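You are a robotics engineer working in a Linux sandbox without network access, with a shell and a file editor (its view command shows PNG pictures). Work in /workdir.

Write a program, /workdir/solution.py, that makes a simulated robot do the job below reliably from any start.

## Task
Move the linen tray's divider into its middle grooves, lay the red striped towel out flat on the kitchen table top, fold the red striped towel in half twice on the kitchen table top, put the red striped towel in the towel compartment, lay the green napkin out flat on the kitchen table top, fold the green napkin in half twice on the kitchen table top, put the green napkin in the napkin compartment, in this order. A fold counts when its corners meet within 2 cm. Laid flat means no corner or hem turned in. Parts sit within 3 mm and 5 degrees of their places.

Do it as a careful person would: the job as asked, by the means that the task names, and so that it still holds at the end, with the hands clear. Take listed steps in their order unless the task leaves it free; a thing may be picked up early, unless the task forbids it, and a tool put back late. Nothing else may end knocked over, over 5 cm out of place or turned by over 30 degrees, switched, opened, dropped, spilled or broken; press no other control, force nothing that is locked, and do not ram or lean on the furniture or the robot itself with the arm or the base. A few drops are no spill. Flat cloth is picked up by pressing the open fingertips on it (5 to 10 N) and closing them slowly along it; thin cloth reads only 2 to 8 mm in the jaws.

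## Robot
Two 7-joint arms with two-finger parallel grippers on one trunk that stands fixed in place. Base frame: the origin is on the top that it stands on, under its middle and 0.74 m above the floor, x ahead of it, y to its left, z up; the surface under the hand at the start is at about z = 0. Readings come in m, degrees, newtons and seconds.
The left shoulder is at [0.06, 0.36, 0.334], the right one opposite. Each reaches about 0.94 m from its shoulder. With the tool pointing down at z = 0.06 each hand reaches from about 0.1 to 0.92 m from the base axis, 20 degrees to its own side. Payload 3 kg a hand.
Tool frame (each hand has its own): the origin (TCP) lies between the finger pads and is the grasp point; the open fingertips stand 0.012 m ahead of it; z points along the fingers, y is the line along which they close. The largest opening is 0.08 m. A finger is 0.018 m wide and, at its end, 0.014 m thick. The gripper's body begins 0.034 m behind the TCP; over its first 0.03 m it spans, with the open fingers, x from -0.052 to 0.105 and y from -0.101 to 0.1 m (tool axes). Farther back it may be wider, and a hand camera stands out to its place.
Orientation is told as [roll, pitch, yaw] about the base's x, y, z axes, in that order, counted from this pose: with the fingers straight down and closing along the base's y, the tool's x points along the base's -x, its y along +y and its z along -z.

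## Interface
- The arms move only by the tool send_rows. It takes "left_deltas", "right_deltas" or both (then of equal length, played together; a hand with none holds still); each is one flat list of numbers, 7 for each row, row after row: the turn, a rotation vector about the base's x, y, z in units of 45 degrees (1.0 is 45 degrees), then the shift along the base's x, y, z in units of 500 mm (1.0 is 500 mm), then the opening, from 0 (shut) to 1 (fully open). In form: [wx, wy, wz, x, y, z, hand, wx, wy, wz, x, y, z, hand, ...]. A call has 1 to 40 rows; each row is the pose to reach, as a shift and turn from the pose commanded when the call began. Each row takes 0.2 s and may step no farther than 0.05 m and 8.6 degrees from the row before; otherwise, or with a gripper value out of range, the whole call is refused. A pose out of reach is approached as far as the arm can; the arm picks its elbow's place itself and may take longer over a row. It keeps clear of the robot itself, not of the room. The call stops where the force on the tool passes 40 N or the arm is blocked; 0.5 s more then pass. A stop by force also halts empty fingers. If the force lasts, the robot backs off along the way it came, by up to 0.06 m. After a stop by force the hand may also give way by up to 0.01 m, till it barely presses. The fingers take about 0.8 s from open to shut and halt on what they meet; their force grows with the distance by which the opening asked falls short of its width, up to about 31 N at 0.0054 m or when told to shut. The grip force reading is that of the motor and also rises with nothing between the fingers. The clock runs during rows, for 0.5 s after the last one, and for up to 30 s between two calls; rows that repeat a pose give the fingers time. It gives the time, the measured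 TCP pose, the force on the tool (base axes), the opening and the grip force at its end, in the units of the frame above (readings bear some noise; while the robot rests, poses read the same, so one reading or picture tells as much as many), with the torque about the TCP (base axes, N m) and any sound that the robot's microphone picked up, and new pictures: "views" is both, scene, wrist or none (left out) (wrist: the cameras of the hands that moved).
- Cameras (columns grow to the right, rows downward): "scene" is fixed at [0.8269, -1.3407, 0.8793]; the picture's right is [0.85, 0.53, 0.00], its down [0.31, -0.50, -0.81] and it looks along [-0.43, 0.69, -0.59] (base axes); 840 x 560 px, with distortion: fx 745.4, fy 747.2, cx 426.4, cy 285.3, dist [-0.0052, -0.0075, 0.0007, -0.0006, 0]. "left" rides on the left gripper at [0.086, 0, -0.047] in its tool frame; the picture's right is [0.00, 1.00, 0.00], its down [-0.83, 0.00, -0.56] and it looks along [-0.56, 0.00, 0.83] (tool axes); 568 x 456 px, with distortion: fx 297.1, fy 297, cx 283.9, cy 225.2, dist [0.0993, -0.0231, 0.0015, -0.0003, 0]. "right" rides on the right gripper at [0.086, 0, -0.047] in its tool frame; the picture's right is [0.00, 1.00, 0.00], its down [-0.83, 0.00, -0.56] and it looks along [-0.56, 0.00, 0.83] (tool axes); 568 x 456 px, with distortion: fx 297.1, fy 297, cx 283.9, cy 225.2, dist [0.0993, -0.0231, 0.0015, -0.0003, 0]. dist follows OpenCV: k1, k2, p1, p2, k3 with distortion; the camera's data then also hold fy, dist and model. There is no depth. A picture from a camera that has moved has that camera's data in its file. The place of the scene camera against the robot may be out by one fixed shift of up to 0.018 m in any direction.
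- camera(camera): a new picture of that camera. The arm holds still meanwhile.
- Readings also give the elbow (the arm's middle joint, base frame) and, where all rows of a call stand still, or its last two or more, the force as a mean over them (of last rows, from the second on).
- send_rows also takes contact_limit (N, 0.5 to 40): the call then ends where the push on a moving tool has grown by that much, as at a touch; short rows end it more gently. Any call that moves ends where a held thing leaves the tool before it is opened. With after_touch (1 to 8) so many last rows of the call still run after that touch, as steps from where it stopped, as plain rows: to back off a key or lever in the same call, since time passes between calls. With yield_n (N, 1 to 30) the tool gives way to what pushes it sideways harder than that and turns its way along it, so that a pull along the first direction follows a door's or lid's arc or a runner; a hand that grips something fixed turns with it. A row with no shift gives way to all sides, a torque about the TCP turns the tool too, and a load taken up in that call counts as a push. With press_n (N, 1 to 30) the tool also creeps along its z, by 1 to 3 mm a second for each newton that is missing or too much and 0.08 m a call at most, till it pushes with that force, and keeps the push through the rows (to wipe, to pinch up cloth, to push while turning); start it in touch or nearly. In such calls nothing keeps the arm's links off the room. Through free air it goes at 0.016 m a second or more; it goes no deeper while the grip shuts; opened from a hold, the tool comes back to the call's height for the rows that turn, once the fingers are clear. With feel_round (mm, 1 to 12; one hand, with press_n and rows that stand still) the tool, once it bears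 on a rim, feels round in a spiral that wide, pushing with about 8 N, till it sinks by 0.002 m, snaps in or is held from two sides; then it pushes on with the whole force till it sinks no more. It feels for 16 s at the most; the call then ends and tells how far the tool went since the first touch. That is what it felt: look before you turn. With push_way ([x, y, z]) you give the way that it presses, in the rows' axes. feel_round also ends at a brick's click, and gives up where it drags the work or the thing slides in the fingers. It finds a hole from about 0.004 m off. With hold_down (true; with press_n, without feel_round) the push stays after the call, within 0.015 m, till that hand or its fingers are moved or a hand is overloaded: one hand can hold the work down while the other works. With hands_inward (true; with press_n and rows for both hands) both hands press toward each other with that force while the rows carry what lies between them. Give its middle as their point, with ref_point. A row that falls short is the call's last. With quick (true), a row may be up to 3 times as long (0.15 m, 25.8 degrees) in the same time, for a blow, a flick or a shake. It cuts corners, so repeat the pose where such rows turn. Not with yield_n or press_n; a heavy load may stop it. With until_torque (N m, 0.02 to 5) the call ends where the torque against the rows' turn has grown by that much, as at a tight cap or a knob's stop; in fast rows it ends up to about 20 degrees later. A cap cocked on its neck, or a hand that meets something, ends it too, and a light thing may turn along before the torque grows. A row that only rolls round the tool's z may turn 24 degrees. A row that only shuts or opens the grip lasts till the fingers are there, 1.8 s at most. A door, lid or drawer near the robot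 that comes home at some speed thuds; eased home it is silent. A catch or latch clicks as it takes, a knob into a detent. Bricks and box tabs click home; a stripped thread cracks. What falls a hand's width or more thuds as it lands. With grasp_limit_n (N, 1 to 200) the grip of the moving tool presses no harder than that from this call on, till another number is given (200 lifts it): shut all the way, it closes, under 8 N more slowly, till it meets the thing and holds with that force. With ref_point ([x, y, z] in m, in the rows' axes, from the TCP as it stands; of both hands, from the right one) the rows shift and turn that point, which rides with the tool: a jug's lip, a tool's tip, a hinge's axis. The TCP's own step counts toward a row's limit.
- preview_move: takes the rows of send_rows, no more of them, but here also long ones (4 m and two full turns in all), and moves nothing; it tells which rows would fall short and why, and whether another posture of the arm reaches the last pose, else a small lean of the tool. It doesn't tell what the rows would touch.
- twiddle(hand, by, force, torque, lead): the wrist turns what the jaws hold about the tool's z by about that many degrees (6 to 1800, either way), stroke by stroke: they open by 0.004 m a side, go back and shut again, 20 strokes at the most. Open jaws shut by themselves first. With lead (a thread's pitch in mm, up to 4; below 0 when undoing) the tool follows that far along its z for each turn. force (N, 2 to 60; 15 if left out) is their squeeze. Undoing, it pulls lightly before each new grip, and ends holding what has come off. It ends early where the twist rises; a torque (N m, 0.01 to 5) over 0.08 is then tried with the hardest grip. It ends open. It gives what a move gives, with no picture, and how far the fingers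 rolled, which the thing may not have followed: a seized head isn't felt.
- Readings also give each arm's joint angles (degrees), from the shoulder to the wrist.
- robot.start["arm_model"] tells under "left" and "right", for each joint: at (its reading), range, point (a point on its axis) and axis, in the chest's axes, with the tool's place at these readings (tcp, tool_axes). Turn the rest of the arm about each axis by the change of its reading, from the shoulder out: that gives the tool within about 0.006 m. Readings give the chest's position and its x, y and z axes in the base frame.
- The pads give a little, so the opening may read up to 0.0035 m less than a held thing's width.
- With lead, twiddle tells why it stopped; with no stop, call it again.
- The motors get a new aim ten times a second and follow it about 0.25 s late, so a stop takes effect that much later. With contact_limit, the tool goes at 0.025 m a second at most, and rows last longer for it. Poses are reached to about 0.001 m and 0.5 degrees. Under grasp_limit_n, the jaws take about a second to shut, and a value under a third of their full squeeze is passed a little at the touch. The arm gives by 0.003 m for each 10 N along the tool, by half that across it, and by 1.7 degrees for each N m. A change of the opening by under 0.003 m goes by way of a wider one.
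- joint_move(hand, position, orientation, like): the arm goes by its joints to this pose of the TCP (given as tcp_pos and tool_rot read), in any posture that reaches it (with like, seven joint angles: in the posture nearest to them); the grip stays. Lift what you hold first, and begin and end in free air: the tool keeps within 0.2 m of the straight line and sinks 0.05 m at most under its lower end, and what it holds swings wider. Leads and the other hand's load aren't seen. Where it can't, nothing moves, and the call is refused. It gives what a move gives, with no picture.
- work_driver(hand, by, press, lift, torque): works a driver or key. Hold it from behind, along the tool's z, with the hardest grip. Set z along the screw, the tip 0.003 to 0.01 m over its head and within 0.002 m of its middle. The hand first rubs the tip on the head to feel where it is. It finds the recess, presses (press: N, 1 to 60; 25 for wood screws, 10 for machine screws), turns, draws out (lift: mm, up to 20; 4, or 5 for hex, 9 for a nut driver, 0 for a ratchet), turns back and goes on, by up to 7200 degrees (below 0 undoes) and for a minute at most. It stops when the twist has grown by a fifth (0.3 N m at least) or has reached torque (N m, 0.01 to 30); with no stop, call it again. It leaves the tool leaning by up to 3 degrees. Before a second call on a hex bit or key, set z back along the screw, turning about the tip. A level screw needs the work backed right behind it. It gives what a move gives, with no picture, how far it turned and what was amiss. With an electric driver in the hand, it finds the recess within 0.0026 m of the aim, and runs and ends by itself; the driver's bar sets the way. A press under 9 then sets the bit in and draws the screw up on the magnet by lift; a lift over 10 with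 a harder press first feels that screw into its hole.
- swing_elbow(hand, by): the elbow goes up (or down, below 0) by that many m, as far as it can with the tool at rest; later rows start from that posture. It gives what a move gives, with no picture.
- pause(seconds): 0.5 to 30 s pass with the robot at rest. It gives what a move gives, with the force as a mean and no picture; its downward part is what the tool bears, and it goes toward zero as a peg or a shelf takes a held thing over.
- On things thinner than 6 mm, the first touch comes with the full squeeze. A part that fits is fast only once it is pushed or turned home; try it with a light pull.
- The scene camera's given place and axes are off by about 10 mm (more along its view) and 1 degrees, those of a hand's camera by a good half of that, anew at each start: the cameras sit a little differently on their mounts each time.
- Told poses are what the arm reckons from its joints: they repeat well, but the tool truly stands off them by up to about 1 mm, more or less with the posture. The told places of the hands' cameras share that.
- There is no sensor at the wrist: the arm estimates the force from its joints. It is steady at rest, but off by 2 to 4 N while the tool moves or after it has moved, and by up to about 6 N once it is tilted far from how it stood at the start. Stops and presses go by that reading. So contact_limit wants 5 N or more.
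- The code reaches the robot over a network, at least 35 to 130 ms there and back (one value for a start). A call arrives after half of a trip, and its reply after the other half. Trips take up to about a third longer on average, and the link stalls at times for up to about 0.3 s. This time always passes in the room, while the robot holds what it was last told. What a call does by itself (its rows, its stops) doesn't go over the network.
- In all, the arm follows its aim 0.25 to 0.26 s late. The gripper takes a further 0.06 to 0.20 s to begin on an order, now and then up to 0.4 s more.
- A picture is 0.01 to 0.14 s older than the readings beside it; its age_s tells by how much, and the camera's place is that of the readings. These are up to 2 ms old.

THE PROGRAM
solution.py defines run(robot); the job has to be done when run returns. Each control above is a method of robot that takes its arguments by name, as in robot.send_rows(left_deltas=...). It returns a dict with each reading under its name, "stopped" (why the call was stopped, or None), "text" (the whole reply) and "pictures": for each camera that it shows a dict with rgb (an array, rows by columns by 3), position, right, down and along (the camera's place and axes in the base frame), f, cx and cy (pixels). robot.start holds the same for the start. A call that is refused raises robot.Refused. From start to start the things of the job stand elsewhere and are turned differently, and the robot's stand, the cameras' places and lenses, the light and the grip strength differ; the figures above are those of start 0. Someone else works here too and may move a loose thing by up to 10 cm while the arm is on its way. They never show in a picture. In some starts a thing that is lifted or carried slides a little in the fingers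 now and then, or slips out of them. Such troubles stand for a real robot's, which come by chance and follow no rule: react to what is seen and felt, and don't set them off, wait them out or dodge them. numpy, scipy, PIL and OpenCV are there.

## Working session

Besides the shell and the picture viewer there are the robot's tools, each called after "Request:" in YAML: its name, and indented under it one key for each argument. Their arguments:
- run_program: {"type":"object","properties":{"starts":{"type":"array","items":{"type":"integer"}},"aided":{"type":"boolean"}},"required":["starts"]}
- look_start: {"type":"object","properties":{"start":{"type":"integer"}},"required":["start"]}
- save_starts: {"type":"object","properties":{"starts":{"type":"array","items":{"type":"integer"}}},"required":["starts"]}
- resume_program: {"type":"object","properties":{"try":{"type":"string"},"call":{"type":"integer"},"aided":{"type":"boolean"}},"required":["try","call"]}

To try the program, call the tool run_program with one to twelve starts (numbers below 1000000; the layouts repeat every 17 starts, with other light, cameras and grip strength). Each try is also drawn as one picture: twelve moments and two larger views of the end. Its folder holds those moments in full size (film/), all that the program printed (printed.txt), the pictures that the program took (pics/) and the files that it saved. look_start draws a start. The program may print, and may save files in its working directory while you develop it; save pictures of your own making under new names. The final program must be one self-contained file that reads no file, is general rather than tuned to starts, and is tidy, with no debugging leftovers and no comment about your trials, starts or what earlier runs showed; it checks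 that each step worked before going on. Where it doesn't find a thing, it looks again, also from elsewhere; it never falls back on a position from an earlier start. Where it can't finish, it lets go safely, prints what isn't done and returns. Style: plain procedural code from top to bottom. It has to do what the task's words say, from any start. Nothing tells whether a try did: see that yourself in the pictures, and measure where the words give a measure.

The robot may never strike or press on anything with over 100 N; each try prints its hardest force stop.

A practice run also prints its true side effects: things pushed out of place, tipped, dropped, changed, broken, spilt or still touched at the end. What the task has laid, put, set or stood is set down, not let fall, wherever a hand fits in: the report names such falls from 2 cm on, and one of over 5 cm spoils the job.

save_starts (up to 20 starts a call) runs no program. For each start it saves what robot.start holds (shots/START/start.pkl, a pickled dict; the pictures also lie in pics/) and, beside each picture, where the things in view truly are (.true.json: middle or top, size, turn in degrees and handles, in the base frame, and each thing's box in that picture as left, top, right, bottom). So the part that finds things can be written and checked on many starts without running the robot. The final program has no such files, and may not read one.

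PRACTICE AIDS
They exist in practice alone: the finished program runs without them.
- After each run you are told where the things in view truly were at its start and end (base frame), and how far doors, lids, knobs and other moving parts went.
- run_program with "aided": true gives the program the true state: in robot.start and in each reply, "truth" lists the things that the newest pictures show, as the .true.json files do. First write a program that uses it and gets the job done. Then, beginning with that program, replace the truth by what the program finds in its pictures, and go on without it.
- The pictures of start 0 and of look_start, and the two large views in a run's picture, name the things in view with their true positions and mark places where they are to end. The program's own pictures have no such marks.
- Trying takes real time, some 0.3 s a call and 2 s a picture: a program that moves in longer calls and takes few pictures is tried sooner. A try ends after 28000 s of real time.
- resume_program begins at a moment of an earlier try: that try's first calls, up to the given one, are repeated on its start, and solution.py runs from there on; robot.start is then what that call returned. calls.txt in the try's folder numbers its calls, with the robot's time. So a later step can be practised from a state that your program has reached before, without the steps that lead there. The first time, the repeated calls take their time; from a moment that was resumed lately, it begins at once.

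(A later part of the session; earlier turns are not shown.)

```bash
cd /workdir; cat dev/e4.py; cat dev/lib.py
```

```text
NAMES = {'towel': 'red striped towel', 'napkin': 'green napkin'}
SIZE = {'towel': (0.42, 0.29), 'napkin': (0.315, 0.315)}
PARK = {'left': (0.40, 0.70, 0.33), 'right': (0.42, -0.42, 0.33)}
BOX = (0.1, 0.7, -0.02, 0.6)

def pinch(spots, o, force=8, n=6, z=0.021, tag=''):
    must({h: [W((*p, 0.06), yaw, o), W((*p, z))] for h, (p, yaw) in spots.items()}, step=0.03)
    ok = {}
    for h in spots:
        r = play({h: [still(h, x) for x in [o] * 4 + list(np.linspace(o, 0, n + 1))[1:] + [0, 0]]}, press_n=force)
        log('pressed', st(h))
        if r['stopped']:
            r = play({h: [still(h, 0)] * 3})
        else: play({h: [still(h, 0)]})
        log('shut', st(h))
    go({h: [W(pos(h) + [0, 0, 0.04])] for h in spots}, step=0.02)
    for h in spots:
        ok[h] = width(h) > 0.0006
        log('PINCH', tag, 'o', o, 'f', force, 'ok' if ok[h] else 'MISS', 'w', width(h), 'g', S['last'][h + '_grasp_force'])
    return ok

def tip_pinch(h, kind, k, u, pref=None):
    for t in range(5):
        v = 'ABC'[(S['seed'] + S['pn']) % 3]; S['pn'] += 1
        c = corners(NAMES[kind])[k]
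        d, o, turn = {'A': (0.042, 0.03, 0), 'B': (0.04, 0.025, 90), 'C': (0.014, 0.036, 0)}[v]
        p = c[:2] + d * u
        yaw = pick_yaw(h, p, ang(u) + turn, pref)
        mv(h, (*p, 0.11), yaw, o); snap(h, 'hover' + v)
        ok = pinch({h: (p, yaw)}, o, tag=v + ' ' + kind)[h]
        snap(h, 'after' + v)
        if ok: return
    raise Fail('pinch')

def heap_pinch(kind):
    h = 'right'
    for t in range(4):
        c = np.array(thing(NAMES[kind])['centre'])
        must({h: [view(h, (max(c[0], 0.25), c[1], 0.38), -30, 0)]}); snap(h, 'heap')
        th = thing(NAMES[kind]); p = np.array(th['centre'][:2])
        d = p - BASE[h]; p = BASE[h] + unit(d) * max(np.linalg.norm(d), 0.36)
        yaw = azim(h, p) + 30 * t
        must({h: [W((*p, 0.15), yaw, 0.05), W((*p, th['top_z'] + 0.015))]})
        go({h: [W((*p, 0.011))]}, contact_limit=6); log('touch', st(h))
        r = play({h: [still(h, x) for x in [0.05] * 2 + list(np.linspace(0.05, 0, 7))[1:] + [0, 0]]}, press_n=7); log('pressed', st(h))
        play({h: [still(h, 0)] * (3 if r['stopped'] else 1)})
        go({h: [W((*p, 0.12))]}); log('HEAP', kind, st(h))
        if width(h) > 0.0006: return
    raise Fail('heap')

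def divider():
    h = 'right'
    mv(h, (0.243, -0.097, 0.17), 90, 0.04); snap(h, 'div0')
    mv(h, (0.243, -0.097, 0.068), step=0.03); play({h: [still(h, 0)]}); log('div grip', st(h))
    go({h: [W((0.243, -0.097, 0.135))]}, step=0.015); log('div up', st(h))
    mv(h, (0.353, -0.097, 0.135), step=0.03); snap(h, 'div1')
    r = go({h: [W((0.353, -0.097, 0.066))]}, contact_limit=6); log('div down', st(h))
    play({h: [still(h, 0.04)]})
    mv(h, (0.353, -0.097, 0.2)); snap(h, 'div2'); log('DIV', thing('tray divider'))

def survey():
    L = [((0.42, 0.33, 0.40), -45, 0), ((0.42, 0.20, 0.26), 45, 20), ((0.45, 0.42, 0.22), -135, 30)]
    R = [((0.40, -0.50, 0.42), -30, 0), ((0.42, -0.52, 0.28), 60, 25), ((0.45, -0.35, 0.25), -90, 30)]
    for a, b in zip(L, R):
        must({'left': [view('left', *a)], 'right': [view('right', *b)]}); snap('left', 'cal'); snap('right', 'cal')
    must({'left': [W(PARK['left'], -90)], 'right': [view('right', (0.353, -0.12, 0.40), 90, 0)]}); snap('right', 'tray')

HANG = {'right': (0.45, 0.33, 0.58), 'left': (0.45, 0.14, 0.58)}
def side_view(h): return view(h, (0.45, 0.78, 0.40) if h == 'left' else (0.45, -0.28, 0.40), -90 * SIDE[h], 59)

def unfold(kind):
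    name = NAMES[kind]; diag = np.hypot(*SIZE[kind])
    heap_pinch(kind)
    p = pos('right'); out = BASE['right'] + max(0.42, np.linalg.norm(p[:2] - BASE['right'])) * unit(p[:2] - BASE['right'])
    go({'left': [side_view('left')]})
    must({'right': [W((*out, 0.25)), W((0.42, -0.62, 0.58), 0), W((0.52, -0.25, 0.6), 30), W(HANG['right'], 60)]})
    h = 'right'
    for rnd in range(4):
        t = OTHER[h]; s = SIDE[h]
        hold([h], 10); snap(t, 'side'); C = corners(name); k = int(np.argmin(C[:, 2])); Lh = pos(h)[2] - C[k, 2]
        log('HANG', h, 'Lh', Lh, 'diag', diag, C, st(h))
        y0 = 0.38 if h == 'right' else 0.12
        zt = max(Lh - 0.25, 0.12); run = (Lh - 0.04 - zt)
        ln = (80, 45) if h == 'right' else (-90, 30)
        must({h: [W((0.45, y0, Lh + 0.02)), W((0.45, y0 + s * 0.15, Lh - 0.04)), W((0.45, y0 + s * (0.15 + run * 1.15), zt), lean=ln)]}, step=0.03)
        must({t: [view(t, (0.45, 0.42, 0.30), -90, 20) if t == 'left' else view(t, (0.42, 0.10, 0.30), 70, 25)]})
        snap(t, 'top'); C = corners(name); log('TRAIL', k, C, st(h))
        u = unit(pos(h)[:2] - C[k, :2])
        done = Lh > diag - 0.06
        if done and kind == 'napkin':
            c = outline(cloth_mask(S['pic'], kind, BOX)[0], BOX)
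            i = np.argmin(c @ u); tip = c[i]
            near = c[np.abs(np.linalg.norm(c - tip, axis=1) - 0.075) < 0.002]
            n = np.array([-u[1], u[0]]); q = near[np.argmax(np.abs((near - tip) @ n))]
            e = unit(q - tip); inw = np.array([-e[1], e[0]]); inw *= np.sign(inw @ u)
            for _ in range(3):
                p = q + 0.03 * inw; yaw = pick_yaw(t, p, ang(inw)); mv(t, (*p, 0.11), yaw, 0.03)
                if pinch({t: (p, yaw)}, 0.03, tag='hem')[t]: break
            else: raise Fail('hem')
        else: tip_pinch(t, kind, k, u)
        if done: break
        a, b = pos(t), pos(h)
        must({t: [W((0.45, 0.24 - s * 0.10, 0.30))], h: [W((0.45, 0.24 + s * 0.12, 0.10), lean=ln)]})
        play({h: [still(h, 0.06)] * 2})
        must({t: [W(None), W(HANG[t], -45 if t == 'left' else 60)], h: [W(pos(h) + [0, s * 0.12, 0.08], lean=ln), side_view(h)]})
        h = t
    else: raise Fail('no corner')
    C = corners(name); kc = int(np.argmin(np.linalg.norm(C - pos(h), axis=1))) if C is not None else None
    kc = (k + 2) % 4
    span = Lh - 0.04 if kind == 'towel' else Lh - 0.075
    yl = 0.53; yr = yl - span
    Y = {'left': yl, 'right': yr}
    yw = {x: pick_yaw(x, (0.5, Y[x]), 90, pref=-0 if x == 'left' else 0) for x in HANDS}
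    def both(x, z, **kw): return {hh: W((x, Y[hh], z), yw[hh], **kw) for hh in HANDS}
    def path(*ws): return {hh: [w[hh] for w in ws] for hh in HANDS}
    must({t: [W(pos(t) + [0, 0, 0.12])], h: [W(None)]})
    must(path(both(0.48, 0.33), both(0.66, 0.30), both(0.66, 0.08)), step=0.035); log('edge', st('left'), st('right'))
    hold(HANDS, 3)
    must(path(both(0.33, 0.06)), step=0.025); log('diag laid', st('left'), st('right'))
    play({t: [still(t, 0.06)] * 2})
    must({t: [W(pos(t) + [0.02, 0, 0.14]), view(t, (0.50, 0.55, 0.36), -90, 25) if t == 'left' else view(t, (0.45, 0.05, 0.36), 70, 25)]})
    snap(t, 'diag'); C = corners(name); log('DIAG', h, kc, C)
    cand = [(kc + 1) % 4, (kc + 3) % 4]
    kd = max(cand, key=lambda j: np.linalg.norm(C[j, :2] - C[kc, :2]) if kind == 'towel' else C[j, 0])
    e = unit(C[kc, :2] - C[kd, :2]); n = np.array([-e[1], e[0]]); n *= -np.sign(n[0])
    tip_pinch(t, kind, kd, unit(e + n))
    span = min(np.linalg.norm(pos(t)[:2] - pos(h)[:2]) + 0.005, SIZE[kind][0] - 0.02); log('span', span)
    Y = {'left': 0.30 + span / 2, 'right': 0.30 - span / 2}
    yw = {x: yaw_of(x) for x in HANDS}; yw[h] = -90 * SIDE[h] + 45 * SIDE[h]; yw[t] = pick_yaw(t, (0.5, Y[t]), 45 * SIDE[h], pref=yaw_of(t))
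    must({x: [W(pos(x) + [0.03 * (x == h), 0, 0.1])] for x in HANDS})
    must(path(both(0.48, 0.36), both(0.66, 0.35), both(0.66, 0.08)), step=0.035); log('edge', st('left'), st('right'))
    hold(HANDS, 3); snap('scene', 'hang')
    must(path(both(0.55, 0.05), both(0.32, 0.04), both(0.295, 0.02)), step=0.025); log('laid', st('left'), st('right'))
    snap('left', 'held'); snap('right', 'held')
    play({x: [still(x, 0.03)] * 2 for x in HANDS})
    must({x: [W(pos(x) + [0, 0, 0.03]), W(pos(x) + [0.06, 0, 0.16], o=0.08)] for x in HANDS})
    must({'right': [W((0.42, -0.15, 0.25))], 'left': [view('left', (0.43, 0.33, 0.42), 0, 0)]})
    snap('left', 'flat'); log('FLAT', thing(name))

_snap = snap
def snap(cam, name=''):
    S['pic'] = _snap(cam, name); return S['pic']

def run(robot):
    init(robot)
    S['seed'] = int(abs(robot.start['right_tcp_pos'][0]) * 10000); S['pn'] = 0
    kind = 'napkin' if S['seed'] % 2 else 'towel'
    try:
        log('kind', kind)
        survey()
        divider()
        snap('scene')
        if thing(NAMES[kind]) is None: S['truth'] = robot.start['truth']
        unfold(kind)
    except Exception:
        log(traceback.format_exc())
import time, pickle, traceback
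import numpy as np, cv2
from scipy.spatial.transform import Rotation as Rot

R0 = np.diag([-1.0, 1.0, -1.0])
S = {}
HANDS = ('left', 'right')
BASE = {'left': np.array([0.06, 0.36]), 'right': np.array([0.06, -0.36])}
OTHER = {'left': 'right', 'right': 'left'}
SIDE = {'left': 1, 'right': -1}
class Fail(Exception): pass

def rot(roll=0, pitch=0, yaw=0): return Rot.from_euler('xyz', [roll, pitch, yaw], degrees=True).as_matrix() @ R0
def ang(d): return float(np.degrees(np.arctan2(d[1], d[0])))
def unit(d): return np.asarray(d, float) / np.linalg.norm(d)
def dirn(a): return np.array([np.cos(np.radians(a)), np.sin(np.radians(a))])
def wrap(a, period=360): return (a + period / 2) % period - period / 2
def azim(h, p): return ang(np.asarray(p[:2]) - BASE[h])
def tilt(d, a):
    return Rot.from_rotvec(np.array([np.sin(np.radians(d)), -np.cos(np.radians(d)), 0]) * np.radians(a)).as_matrix()

def log(*a):
    t = ' '.join(str(np.round(x, 4).tolist()) if isinstance(x, (np.ndarray, float)) else str(x) for x in a)
    with open('log.txt', 'a') as f: f.write(f"[{time.time()-S['t0']:.0f}s {S['last']['clock']:.1f} c{S['calls']}] {t}\n")
def st(h):
    L = S['last']
    return f"{h[0].upper()} {L[h+'_tcp_pos']} {L[h+'_tool_rot']} F{L[h+'_contact_force']} w{L[h+'_gripper_width']} g{L[h+'_grasp_force']} q{[int(x) for x in L[h+'_joint angles']]}"

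def call(name, **kw):
    r = getattr(S['robot'], name)(**kw)
    S['calls'] += 1
    if 'left_tcp_pos' in r or 'right_tcp_pos' in r: S['last'].update({k: v for k, v in r.items() if k not in ('pictures', 'truth')})
    if r.get('truth'): S['truth'] = r['truth']
    return r

def init(robot):
    S.update(robot=robot, last={k: v for k, v in robot.start.items() if k not in ('pictures', 'truth')}, t0=time.time(), n=0, calls=0, truth=robot.start.get('truth'))
    S['open'] = {h: (0.0 if width(h) < 0.012 else width(h)) for h in HANDS}
    S['aim'] = {}
    for h in HANDS:
        R = ori(h); z = R[:, 2]
        T = Rot.align_vectors([z], [[0, 0, -1]])[0]
        yaw = Rot.from_matrix(T.inv().as_matrix() @ R @ R0).as_euler('xyz', degrees=True)[2]
        mid = azim(h, pos(h)) - 45 * SIDE[h]
        S['aim'][h] = [mid + wrap(yaw - mid), T.as_rotvec()[:2]]

def pos(h): return np.array(S['last'][h + '_tcp_pos'], float)
def ori(h): return rot(*S['last'][h + '_tool_rot'])
def width(h): return S['last'][h + '_gripper_width']
def yaw_of(h): return S['aim'][h][0]

def needed_lean(h, p):
    r = np.linalg.norm(np.asarray(p[:2]) - BASE[h])
    for a in sorted(range(-45, 86), key=abs):
        s, c = np.sin(np.radians(a)), np.cos(np.radians(a))
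        wr, wz = r - 0.21 * s - 0.088 * c, p[2] + 0.21 * c - 0.088 * s - 0.334
        if np.hypot(wr, wz) <= 0.685 and wr >= np.interp(p[2], [0.03, 0.15], [0.2, 0.25]): return a
    return 70 if r > 0.4 else -45

def lean_vec(d, a): return np.array([np.sin(np.radians(d)), -np.cos(np.radians(d))]) * np.radians(a)

def W(p=None, yaw=None, o=None, lean=None):
    """lean: None = as needed for reach, or (direction, degrees)"""
    return dict(p=p, yaw=yaw, o=o, lean=lean)

def plan(ways, step=0.045, turn=7.5):
    cur = {h: (pos(h), S['aim'][h][0], np.array(S['aim'][h][1]), S['open'][h]) for h in ways}
    out = {h: [] for h in ways}
    for k in range(len(next(iter(ways.values())))):
        n = 1; tg = {}
        for h in ways:
            w = ways[h][k]; c = cur[h]
            p = c[0] if w['p'] is None else np.array(w['p'], float)
            yaw = c[1] if w['yaw'] is None else w['yaw']
            lv = lean_vec(*w['lean']) if w['lean'] is not None else c[2] if w['p'] is None else lean_vec(azim(h, p), needed_lean(h, p))
            o = c[3] if w['o'] is None else w['o']
            tg[h] = (p, yaw, lv, o)
            n = max(n, int(np.ceil(np.linalg.norm(p - c[0]) / step - 1e-6)), int(np.ceil(np.hypot(yaw - c[1], 1.25 * np.degrees(np.linalg.norm(lv - c[2]))) / turn - 1e-6)))
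        for h in ways:
            out[h] += [tuple(a + i / n * (b - a) for a, b in zip(cur[h], tg[h])) for i in range(1, n + 1)]
            cur[h] = tg[h]
    return out

def Rof(yaw, lv): return Rot.from_rotvec([lv[0], lv[1], 0]).as_matrix() @ rot(0, 0, yaw)

def deltas(h, rows):
    p0, Ra = pos(h), ori(h)
    d = []
    for p, yaw, lv, o in rows:
        d += list(Rot.from_matrix(Rof(yaw, lv) @ Ra.T).as_rotvec() / (np.pi / 4)) + list((p - p0) / 0.5) + [min(1, max(0, o / 0.08))]
    return [float(x) for x in d]

def sync(h, yaw):
    R = ori(h); T = Rot.align_vectors([R[:, 2]], [[0, 0, -1]])[0]
    y = Rot.from_matrix(T.inv().as_matrix() @ R @ R0).as_euler('xyz', degrees=True)[2]
    S['aim'][h] = [yaw + wrap(y - yaw), T.as_rotvec()[:2]]

def play(rows, **kw):
    n = len(next(iter(rows.values())))
    for a in range(0, n, 20 if n > 40 or any(abs(rows[h][-1][1] - yaw_of(h)) > 150 for h in rows) else 40):
        b = a + (20 if n > 40 or any(abs(rows[h][-1][1] - yaw_of(h)) > 150 for h in rows) or a else 40)
        part = {h: rows[h][a:b] for h in rows}
        r = call('send_rows', **{h + '_deltas': deltas(h, part[h]) for h in rows}, **kw)
        extra = [l for l in r['text'].split('\n') if 'short' in l or 'left the' in l or 'sound' in l or 'slid' in l]
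        r['short'] = any('short' in l for l in extra)
        for h in rows:
            S['open'][h] = part[h][-1][3]
            if r['stopped'] or r['short']: sync(h, min(part[h], key=lambda x: Rot.from_matrix(Rof(x[1], x[2]) @ ori(h).T).magnitude())[1])
            else: S['aim'][h] = [part[h][-1][1], part[h][-1][2]]
        if extra or r['stopped']: log('   !!', r['stopped'], extra, *[st(h) for h in rows])
        if r['stopped'] or r['short']: break
    return r

def go(ways, step=0.045, turn=7.5, **kw): return play(plan(ways, step, turn), **kw)
def must(ways, tries=2, **kw):
    r = go(ways, **kw)
    while r['stopped'] or r['short']:
        if r['stopped'] and 'left the' in r['stopped']: raise Fail('slip')
        if all(w[-1]['p'] is None or np.linalg.norm(pos(h) - w[-1]['p']) < 0.012 for h, w in ways.items()): break
        if tries == 0: raise Fail('stuck')
        tries -= 1
        for h in ways: elbow_up(h)
        r = go({h: w[-1:] for h, w in ways.items()}, **kw)
    return r
def mv(h, p=None, yaw=None, o=None, lean=None, **kw): return must({h: [W(p, yaw, o, lean)]}, **kw)
def still(h, o=None): return (pos(h), S['aim'][h][0], S['aim'][h][1], S['open'][h] if o is None else o)
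def hold(hs, n, **kw): return play({h: [still(h)] * n for h in hs}, **kw)
def elbow_up(h, lim=0):
    if abs(S['last'][h + '_joint angles'][2]) >= lim:
        try: call('swing_elbow', hand=h, by=0.3); log('elbow', st(h))
        except S['robot'].Refused as e: log('elbow refused', e)

def snap(cam, name=''):
    r = call('camera', camera=cam)
    p = r['pictures'][cam]
    S['n'] += 1
    ok, png = cv2.imencode('.png', p['rgb'][:, :, ::-1])
    pickle.dump({'pic': {**p, 'rgb': None}, 'png': png, 'truth': r.get('truth'), 'last': {k: v for k, v in S['last'].items() if k != 'arm_model'}}, open(f"s{S['n']:03d}_{cam}_{name}.pkl", 'wb'))
    return p

def thing(name):
    for x in S['truth']:
        if x['name'] == name: return x
def corners(name):
    t = thing(name)
    return None if t is None else np.array(t['own_corners'])

def pick_yaw(h, p, close_dir, pref=None):
    a = azim(h, p) - 30 * SIDE[h] if pref is None else pref
    return a + wrap(close_dir - 90 - a, 180)

def view(h, cam, yaw, fwd, o=0.08):
    """waypoint that puts the camera at cam, looking fwd degrees from straight down toward yaw"""
    p = np.array(cam, float) - tilt(yaw, fwd - 34) @ rot(0, 0, yaw) @ np.array([0.086, 0, -0.047])
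    return W(p, yaw, o, (yaw, fwd - 34))
```

```bash
cd /workdir; cat dev/kin.py; ls runs/005_start0; cat runs/005_start0/log.txt | cut -c1-260 | head -90; cat shots/0/pics/*scene*.true.json 2>/dev/null | head -c 5000; ls shots/0 shots/0/pics
```

```text
import numpy as np, pickle
from scipy.spatial.transform import Rotation as Rot
from scipy.optimize import least_squares
M = pickle.load(open('/workdir/shots/0/start.pkl','rb'))['arm_model']
R0 = np.diag([-1.0, 1.0, -1.0])
def rot(roll=0, pitch=0, yaw=0): return Rot.from_euler('xyz', [roll, pitch, yaw], degrees=True).as_matrix() @ R0
def lean(R, d, a):
    ax = np.array([np.sin(np.radians(d)), -np.cos(np.radians(d)), 0])
    return Rot.from_rotvec(ax * np.radians(a)).as_matrix() @ R
def rodr(a, t):
    K = np.array([[0,-a[2],a[1]],[a[2],0,-a[0]],[-a[1],a[0],0]])
    return np.eye(3)+np.sin(t)*K+(1-np.cos(t))*K@K
def fk(h, q):
    m = M[h]; R = np.eye(3); t = np.array([0,0,0.334]); P=[]; A=[]
    for i in range(7):
        a = np.array(m['axis'][i]); a=a/np.linalg.norm(a); p = np.array(m['point'][i])
        P.append(R@p+t); A.append(R@a)
        Ri = rodr(a, np.radians(q[i]-m['at'][i]))
        t = t + R@(p - Ri@p); R = R@Ri
    return R@np.array(m['tcp'])+t, R@np.array(m['tool_axes']).T, np.array(P), np.array(A)
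def ik(h, p, R, q0=None, w3=0.02):
    lo, hi = np.array(M[h]['range']).T
    if q0 is None:
        az = np.degrees(np.arctan2(p[1]-(0.36 if h=='left' else -0.36), p[0]-0.06)); s = -1 if h=='left' else 1
        yaw = Rot.from_matrix(R@R0).as_euler('xyz',degrees=True)[2]
        q7 = (s*(az-yaw)+225)%360-225
        q0 = np.array([s*az, 10, 0, 120, 0, 50, q7])
    q0 = np.clip(q0, lo+1, hi-1)
    def f(q):
        pp, RR, _, _ = fk(h, q)
        return np.r_[(pp-p)*1000, np.degrees(Rot.from_matrix(RR@R.T).as_rotvec())*3, w3*(q-q0)]
    r = least_squares(f, q0, bounds=(lo, hi))
    return r.x, np.linalg.norm(r.fun[:6])
def caps(h, q):
    p, R, P, A = fk(h, q); x,y,z = R.T
    sh, j3, el, wr = P[0], P[2], P[3], P[4]
    f = A[4]*np.sign(A[4]@(wr-el)); back = wr - f*0.384
    return [('base', sh-[0,0,0.33], sh, 0.07), ('sh', sh-A[1]*0.06, sh+A[1]*0.06, 0.065), ('upper', sh, j3, 0.06), ('el', el-A[3]*0.06, el+A[3]*0.06, 0.06),
            ('fore', back+f*0.04, wr, 0.058), ('wr', wr-A[5]*0.05, wr+A[5]*0.05, 0.052), ('l7', p-z*0.265, p-z*0.11, 0.046),
            ('hand', p-z*0.065-y*0.072, p-z*0.065+y*0.072, 0.033), ('cam', p-z*0.06-x*0.035, p-z*0.055+x*0.09, 0.02), ('fing', p, p-z*0.04, 0.015)]
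def segd(a,b,c,d):
    s = np.linspace(0,1,15)[:,None]
    return np.linalg.norm((a+s*(b-a))[:,None]-(c+s*(d-c))[None],axis=2).min()
def gap(ql, qr):
    return min((round(segd(a[1],a[2],b[1],b[2])-a[3]-b[3],3), a[0], b[0]) for a in caps('left',ql) for b in caps('right',qr))
def back(h,q): return min(min(c[1][0],c[2][0])-c[3] for c in caps(h,q))
def test(L, Rr):
    out=''
    if L: ql,el = ik('left', np.array(L[0]), L[1]); out+=f'L err {el:.0f} q {np.round(ql)} back {back("left",ql):.2f} '
    if Rr: qr,er = ik('right', np.array(Rr[0]), Rr[1]); out+=f'R err {er:.0f} q {np.round(qr)} back {back("right",qr):.2f} '
    if L and Rr: out+=str(gap(ql,qr))
    print(out)
if __name__=='__main__':
    print(back('right',[-41.1, -51.0, -21.3, 168.1, -21.0, 55.4, 31.4]), back('right',[-40.7, -54.5, -18.9, 170.0, -19.9, 57.5, 33.2]), back('right',M['right']['at']))
    print(gap([94.2, -84.8, -58.2, 135.6, -64.4, 121.6, 22.1],[10.2, 16.1, 54.1, 98.3, -40.4, 14.4, 30.0]))
    print(fk('right',[10.2, 16.1, 54.1, 98.3, -40.4, 14.4, 30.0])[0])
    for r in [0.24,0.26,0.28,0.3,0.34,0.38]:
        for z in [0.014,0.1,0.2,0.3,0.4,0.55]:
            print(r,z,end=' '); test(([0.06+r*0.9,0.36+r*0.436,z],rot(0,0,-90)),None)
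calls.txt
film
film.png
log.txt
pics
printed.txt
s001_left_cal.pkl
s002_right_cal.pkl
s003_left_cal.pkl
s004_right_cal.pkl
s005_left_cal.pkl
s006_right_cal.pkl
s007_right_tray.pkl
s008_right_div0.pkl
s009_right_div1.pkl
s010_right_div2.pkl
s011_scene_.pkl
s012_right_heap.pkl
s013_left_side.pkl
s014_left_top.pkl
s015_left_hoverC.pkl
s016_left_afterC.pkl
s017_right_side.pkl
s018_right_top.pkl
s019_right_hoverA.pkl
s020_right_afterA.pkl
s021_right_diag.pkl
s022_right_hoverB.pkl
s023_right_afterB.pkl
s024_right_hoverC.pkl
s025_right_afterC.pkl
s026_right_hoverA.pkl
s027_right_afterA.pkl
s028_right_hoverB.pkl
s029_right_afterB.pkl
s030_right_hoverC.pkl
s031_right_afterC.pkl
solution.py
[0s 0.0 c0] kind towel
[61s 23.9 c17] div grip R [0.2429, -0.0974, 0.0679] [0.0, 0.0, 90.0] F[-0.1, -0.3, 1.5] w0.0057 g30.9 q[22, 3, 28, 169, -13, 7, -25]
[64s 25.4 c18] div up R [0.2428, -0.0963, 0.1351] [2.3, 3.1, 90.5] F[0.5, 0.5, -1.2] w0.0057 g31.5 q[26, -14, 33, 167, 17, 30, -47]
[76s 30.6 c21]    !! stopped in row 2 (right hand): the force on the tool changed by as much as was asked; the commanded pose now lies on the row's line, as far along as the tool got [] R [0.3531, -0.0975, 0.068] [-0.2, 0.1, 89.9] F[0.0, -0.7, 3.2] w0.0058 g30
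[76s 30.6 c21] div down R [0.3531, -0.0975, 0.068] [-0.2, 0.1, 89.9] F[0.0, -0.7, 3.2] w0.0058 g30.6 q[17, 11, 20, 156, -17, 13, -35]
[84s 33.0 c24] DIV {'name': 'tray divider', 'centre': [0.353, -0.097, 0.045], 'size': [0.264, 0.006, 0.078], 'yaw': 90.0, 'tilt': 0, 'foot_top_z': [0.006, 0.084]}
[124s 43.4 c29]    !! stopped in row 2 (right hand): the force on the tool changed by as much as was asked; the commanded pose now lies on the row's line, as far along as the tool got [] R [0.2431, -0.6967, 0.0182] [0.1, 0.1, -61.5] F[0.5, 2.7, 3.6] w0.0498 g0
[124s 43.4 c29] touch R [0.2431, -0.6967, 0.0182] [0.1, 0.1, -61.5] F[0.5, 2.7, 3.6] w0.0498 g0.0 q[-52, 20, -4, 155, 19, 4, -14]
[148s 46.6 c30] pressed R [0.2429, -0.6965, 0.0184] [0.1, -0.3, -61.4] F[0.3, 2.3, 8.5] w0.0102 g27.2 q[-53, 20, -3, 155, 19, 4, -15]
[167s 48.6 c32] HEAP towel R [0.2412, -0.6954, 0.117] [-0.3, -0.1, -61.3] F[0.8, -0.2, -0.5] w0.0032 g5.8 q[-40, -1, -21, 159, -2, 21, 1]
[245s 60.4 c36] HANG right Lh 0.2364 diag 0.5104 [[0.404, 0.349, 0.385], [0.446, 0.352, 0.355], [0.436, 0.321, 0.36], [0.487, 0.375, 0.344]] R [0.4507, 0.33, 0.5804] [0.2, -41.1, 60.1] F[1.4, -0.5, 1.9] w0.0032 g5.4 q[35, 29, 37, 62, -24, 52, 10]
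[297s 69.3 c39] TRAIL 3 [[0.375, 0.231, 0.001], [0.393, 0.217, 0.001], [0.417, 0.179, 0.001], [0.487, 0.326, 0.029]] R [0.4499, 0.1422, 0.12] [18.9, -41.7, 52.6] F[1.7, -0.1, 0.9] w0.0032 g5.1 q[5, 43, 39, 127, -27, -16, -2]
[390s 83.3 c43] pressed L [0.4853, 0.3118, 0.0139] [0.1, -0.4, -11.2] F[0.7, -3.5, 6.6] w0.0046 g3.6 q[10, 24, -2, 148, 7, 7, -10]
[398s 84.0 c44] shut L [0.4853, 0.3118, 0.0139] [-0.3, -0.2, -11.2] F[1.4, -3.0, 7.0] w0.0046 g2.9 q[9, 24, -2, 147, 8, 8, -10]
[409s 85.6 c45] PINCH C towel o 0.036 f 8 ok w 0.0019 g 31.3
[476s 95.2 c51] HANG left Lh 0.5081 diag 0.5104 [[0.434, 0.209, 0.182], [0.489, 0.148, 0.072], [0.506, 0.142, 0.322], [0.447, 0.142, 0.605]] L [0.4499, 0.1404, 0.5801] [0.2, 0.0, -45.0] F[-0.5, -1.9, -2.1] w0.0019 g30.8 q[24, -16, 3, 100, 0, 96, -16]
[521s 102.2 c54] TRAIL 1 [[0.401, 0.409, 0.001], [0.492, 0.242, 0.003], [0.516, 0.46, 0.006], [0.448, 0.525, 0.279]] L [0.4496, 0.5114, 0.2581] [-22.3, -20.6, -40.7] F[0.6, -1.4, 1.0] w0.0019 g31.5 q[19, -12, -50, 139, 18, 65, -83]
[585s 114.3 c58] pressed R [0.486, 0.2851, 0.0155] [1.7, -1.3, 9.2] F[0.4, 2.6, 8.1] w0.0022 g3.7 q[36, 72, 34, 59, -39, 56, 62]
[590s 115.1 c59] shut R [0.486, 0.2851, 0.0155] [1.7, -1.3, 9.2] F[0.3, 2.6, 7.7] w0.0022 g3.2 q[36, 72, 34, 59, -39, 56, 62]
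[596s 116.1 c60] PINCH A towel o 0.03 f 8 ok w 0.0021 g 3.1
[641s 122.2 c63] edge L [0.6613, 0.5239, 0.0799] [-0.2, -0.2, -0.5] F[1.0, -13.3, 1.1] w0.0025 g31.3 q[4, 35, -19, 110, 19, 37, -28] R [0.6582, 0.0674, 0.0815] [0.1, 0.1, 0.4] F[0.0, 9.8, 1.6] w0.0032 g6.7 q[11, 57, 33, 76, -34, 56, 51]
[664s 126.8 c65] diag laid L [0.3285, 0.5309, 0.0607] [0.0, 0.1, 0.0] F[1.3, -16.5, 1.2] w0.0027 g31.3 q[-3, 5, -23, 168, 20, 6, -46] R [0.3314, 0.062, 0.0609] [0.3, 0.0, -0.3] F[1.1, 16.8, 0.0] w0.0042 g10.0 q[12, 30, 39, 133, -42, 28, 87]
[695s 131.6 c68] DIAG left 3 [[0.542, 0.294, 0.001], [0.265, 0.186, 0.001], [0.323, 0.375, 0.001], [0.325, 0.535, 0.083]]
[730s 139.2 c72] pressed R [0.5033, 0.298, 0.0154] [7.1, -4.2, -3.1] F[-1.4, -1.0, 7.7] w0.0 g24.4 q[36, 73, 33, 58, -41, 50, 74]
[736s 140.0 c73] shut R [0.5033, 0.2979, 0.0154] [7.1, -4.2, -3.6] F[-0.1, -0.8, 7.1] w0.0 g24.0 q[36, 73, 33, 58, -41, 49, 75]
[740s 141.0 c74] PINCH B towel o 0.025 f 8 MISS w 0.0 g 24.6
[786s 149.0 c79] pressed R [0.5321, 0.3117, 0.0169] [-10.1, -15.4, 88.4] F[0.7, -0.6, 7.3] w0.0 g24.4 q[32, 78, 39, 57, -54, 41, -10]
[789s 149.8 c80] shut R [0.5322, 0.3116, 0.0169] [-9.7, -15.3, 88.4] F[1.3, 1.0, 6.9] w0.0 g23.5 q[32, 78, 40, 56, -54, 41, -11]
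[793s 150.8 c81] PINCH C towel o 0.036 f 8 MISS w 0.0 g 24.1
[826s 157.1 c86] pressed R [0.5207, 0.3154, 0.0166] [-8.6, -13.9, 88.3] F[0.1, -1.2, 7.1] w0.0 g23.9 q[33, 78, 40, 56, -53, 44, -11]
[831s 157.8 c87] shut R [0.5208, 0.3153, 0.0165] [-8.1, -13.7, 87.6] F[-0.5, -1.3, 7.1] w0.0 g24.0 q[33, 78, 40, 55, -53, 44, -11]
[836s 158.8 c88] PINCH A towel o 0.03 f 8 MISS w 0.0 g 23.8
[873s 168.2 c93] pressed R [0.5328, 0.3172, 0.0179] [17.5, -10.3, -4.7] F[-1.1, -0.9, 7.1] w0.0 g24.2 q[38, 74, 27, 58, -40, 34, 75]
[878s 169.0 c94] shut R [0.5326, 0.3172, 0.0179] [17.2, -10.6, -4.7] F[0.3, 0.6, 7.7] w0.0 g24.6 q[38, 74, 27, 58, -40, 35, 75]
[882s 170.0 c95] PINCH B towel o 0.025 f 8 MISS w 0.0 g 24.4
[924s 178.2 c100] pressed R [0.5609, 0.3327, 0.0196] [-21.5, -29.6, 92.7] F[0.4, -1.7, 5.6] w0.0 g23.9 q[35, 80, 31, 53, -60, 20, -3]
[927s 179.0 c101] shut R [0.5609, 0.3328, 0.0196] [-21.5, -29.6, 92.7] F[0.7, -1.7, 5.7] w0.0 g24.8 q[35, 80, 31, 53, -60, 20, -3]
[930s 180.1 c102] PINCH C towel o 0.036 f 8 MISS w 0.0 g 24.6
[932s 180.1 c103] Traceback (most recent call last):
  File "solution.py", line 377, in run
    unfold(kind)
    ~~~~~~^^^^^^
  File "solution.py", line 349, in unfold
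    tip_pinch(t, kind, kd, unit(e + n))
    ~~~~~~~~~^^^^^^^^^^^^^^^^^^^^^^^^^^
  File "solution.py", line 256, in tip_pinch
    raise Fail('pinch')
<run_path>.Fail: pinch

{"time_s": 0.0, "things": [{"name": "tray divider", "centre": [0.243, -0.097, 0.045], "size": [0.264, 0.006, 0.078], "yaw": 90.0, "tilt": 0, "foot_top_z": [0.006, 0.084], "box": [475, 181, 534, 251]}, {"name": "red striped towel", "centre": [0.242, -0.696, 0.016], "corners": [[0.217, -0.559, 0.005], [0.106, -0.653, 0.002], [0.153, -0.764, 0.001], [0.337, -0.789, 0.005]], "top_z": 0.055, "own_corners": [[0.243, -0.768, 0.003], [0.321, -0.677, 0.001], [0.282, -0.594, 0.01], [0.106, -0.653, 0.002]], "lies_open": 0.27, "box": [263, 344, 391, 472]}, {"name": "towel compartment", "top": [0.457, -0.097, 0.006], "size": [0.254, 0.196], "yaw": 90.0}, {"name": "green napkin", "centre": [0.517, -0.743, 0.021], "corners": [[0.532, -0.615, 0.001], [0.476, -0.867, 0.014], [0.542, -0.896, 0.018], [0.542, -0.628, 0.001]], "top_z": 0.06, "own_corners": [[0.494, -0.744, 0.001], [0.532, -0.615, 0.001], [0.465, -0.693, 0.001], [0.52, -0.891, 0.002]], "lies_open": 0.24, "box": [399, 440, 529, 574]}, {"name": "napkin compartment", "top": [0.249, -0.097, 0.006], "size": [0.254, 0.196], "yaw": 90.0}, {"name": "linen tray", "centre": [0.353, -0.097, 0.028], "size": [0.276, 0.424, 0.055], "yaw": 90.0, "tilt": 0, "foot_top_z": [0.0, 0.055], "box": [431, 180, 676, 321]}]}shots/0:
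pics
start.pkl

shots/0/pics:
000_left.json
000_left.png
000_left.true.json
000_right.json
000_right.png
000_right.true.json
000_scene.json
000_scene.png
000_scene.true.json
```

View /workdir/start0/pics/000_scene.png

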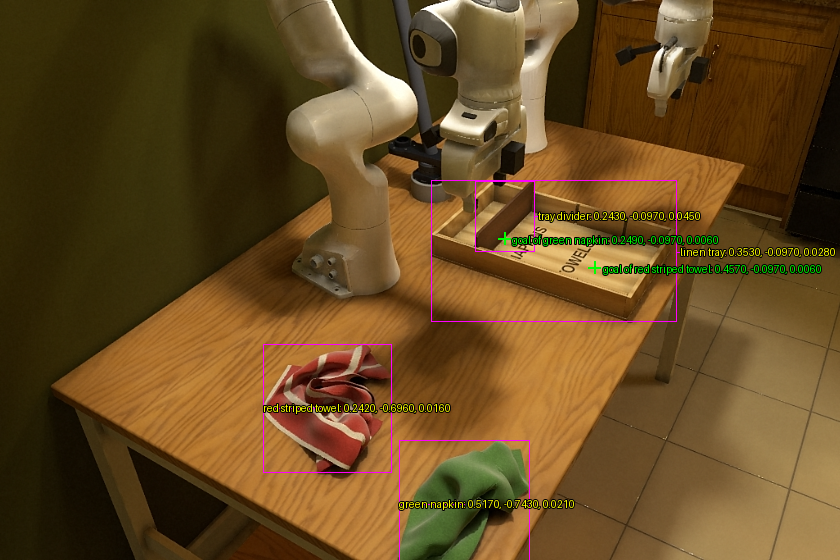

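```bash
cd /workdir; python3 dev/o.py raw 3 568 runs/005_start{0,1,2,3,4,5}/s007_right_tray.pkl runs/005_start{0,3,7}/s010_right_div2.pkl; cp tmp/m.jpg tmp/m1.jpg; python3 dev/o.py raw 3 568 runs/005_start{0,5}/s00{1,3,5}_left_cal.pkl runs/005_start0/s00{2,4,6}_right_cal.pkl
```

```text
(no output)
```

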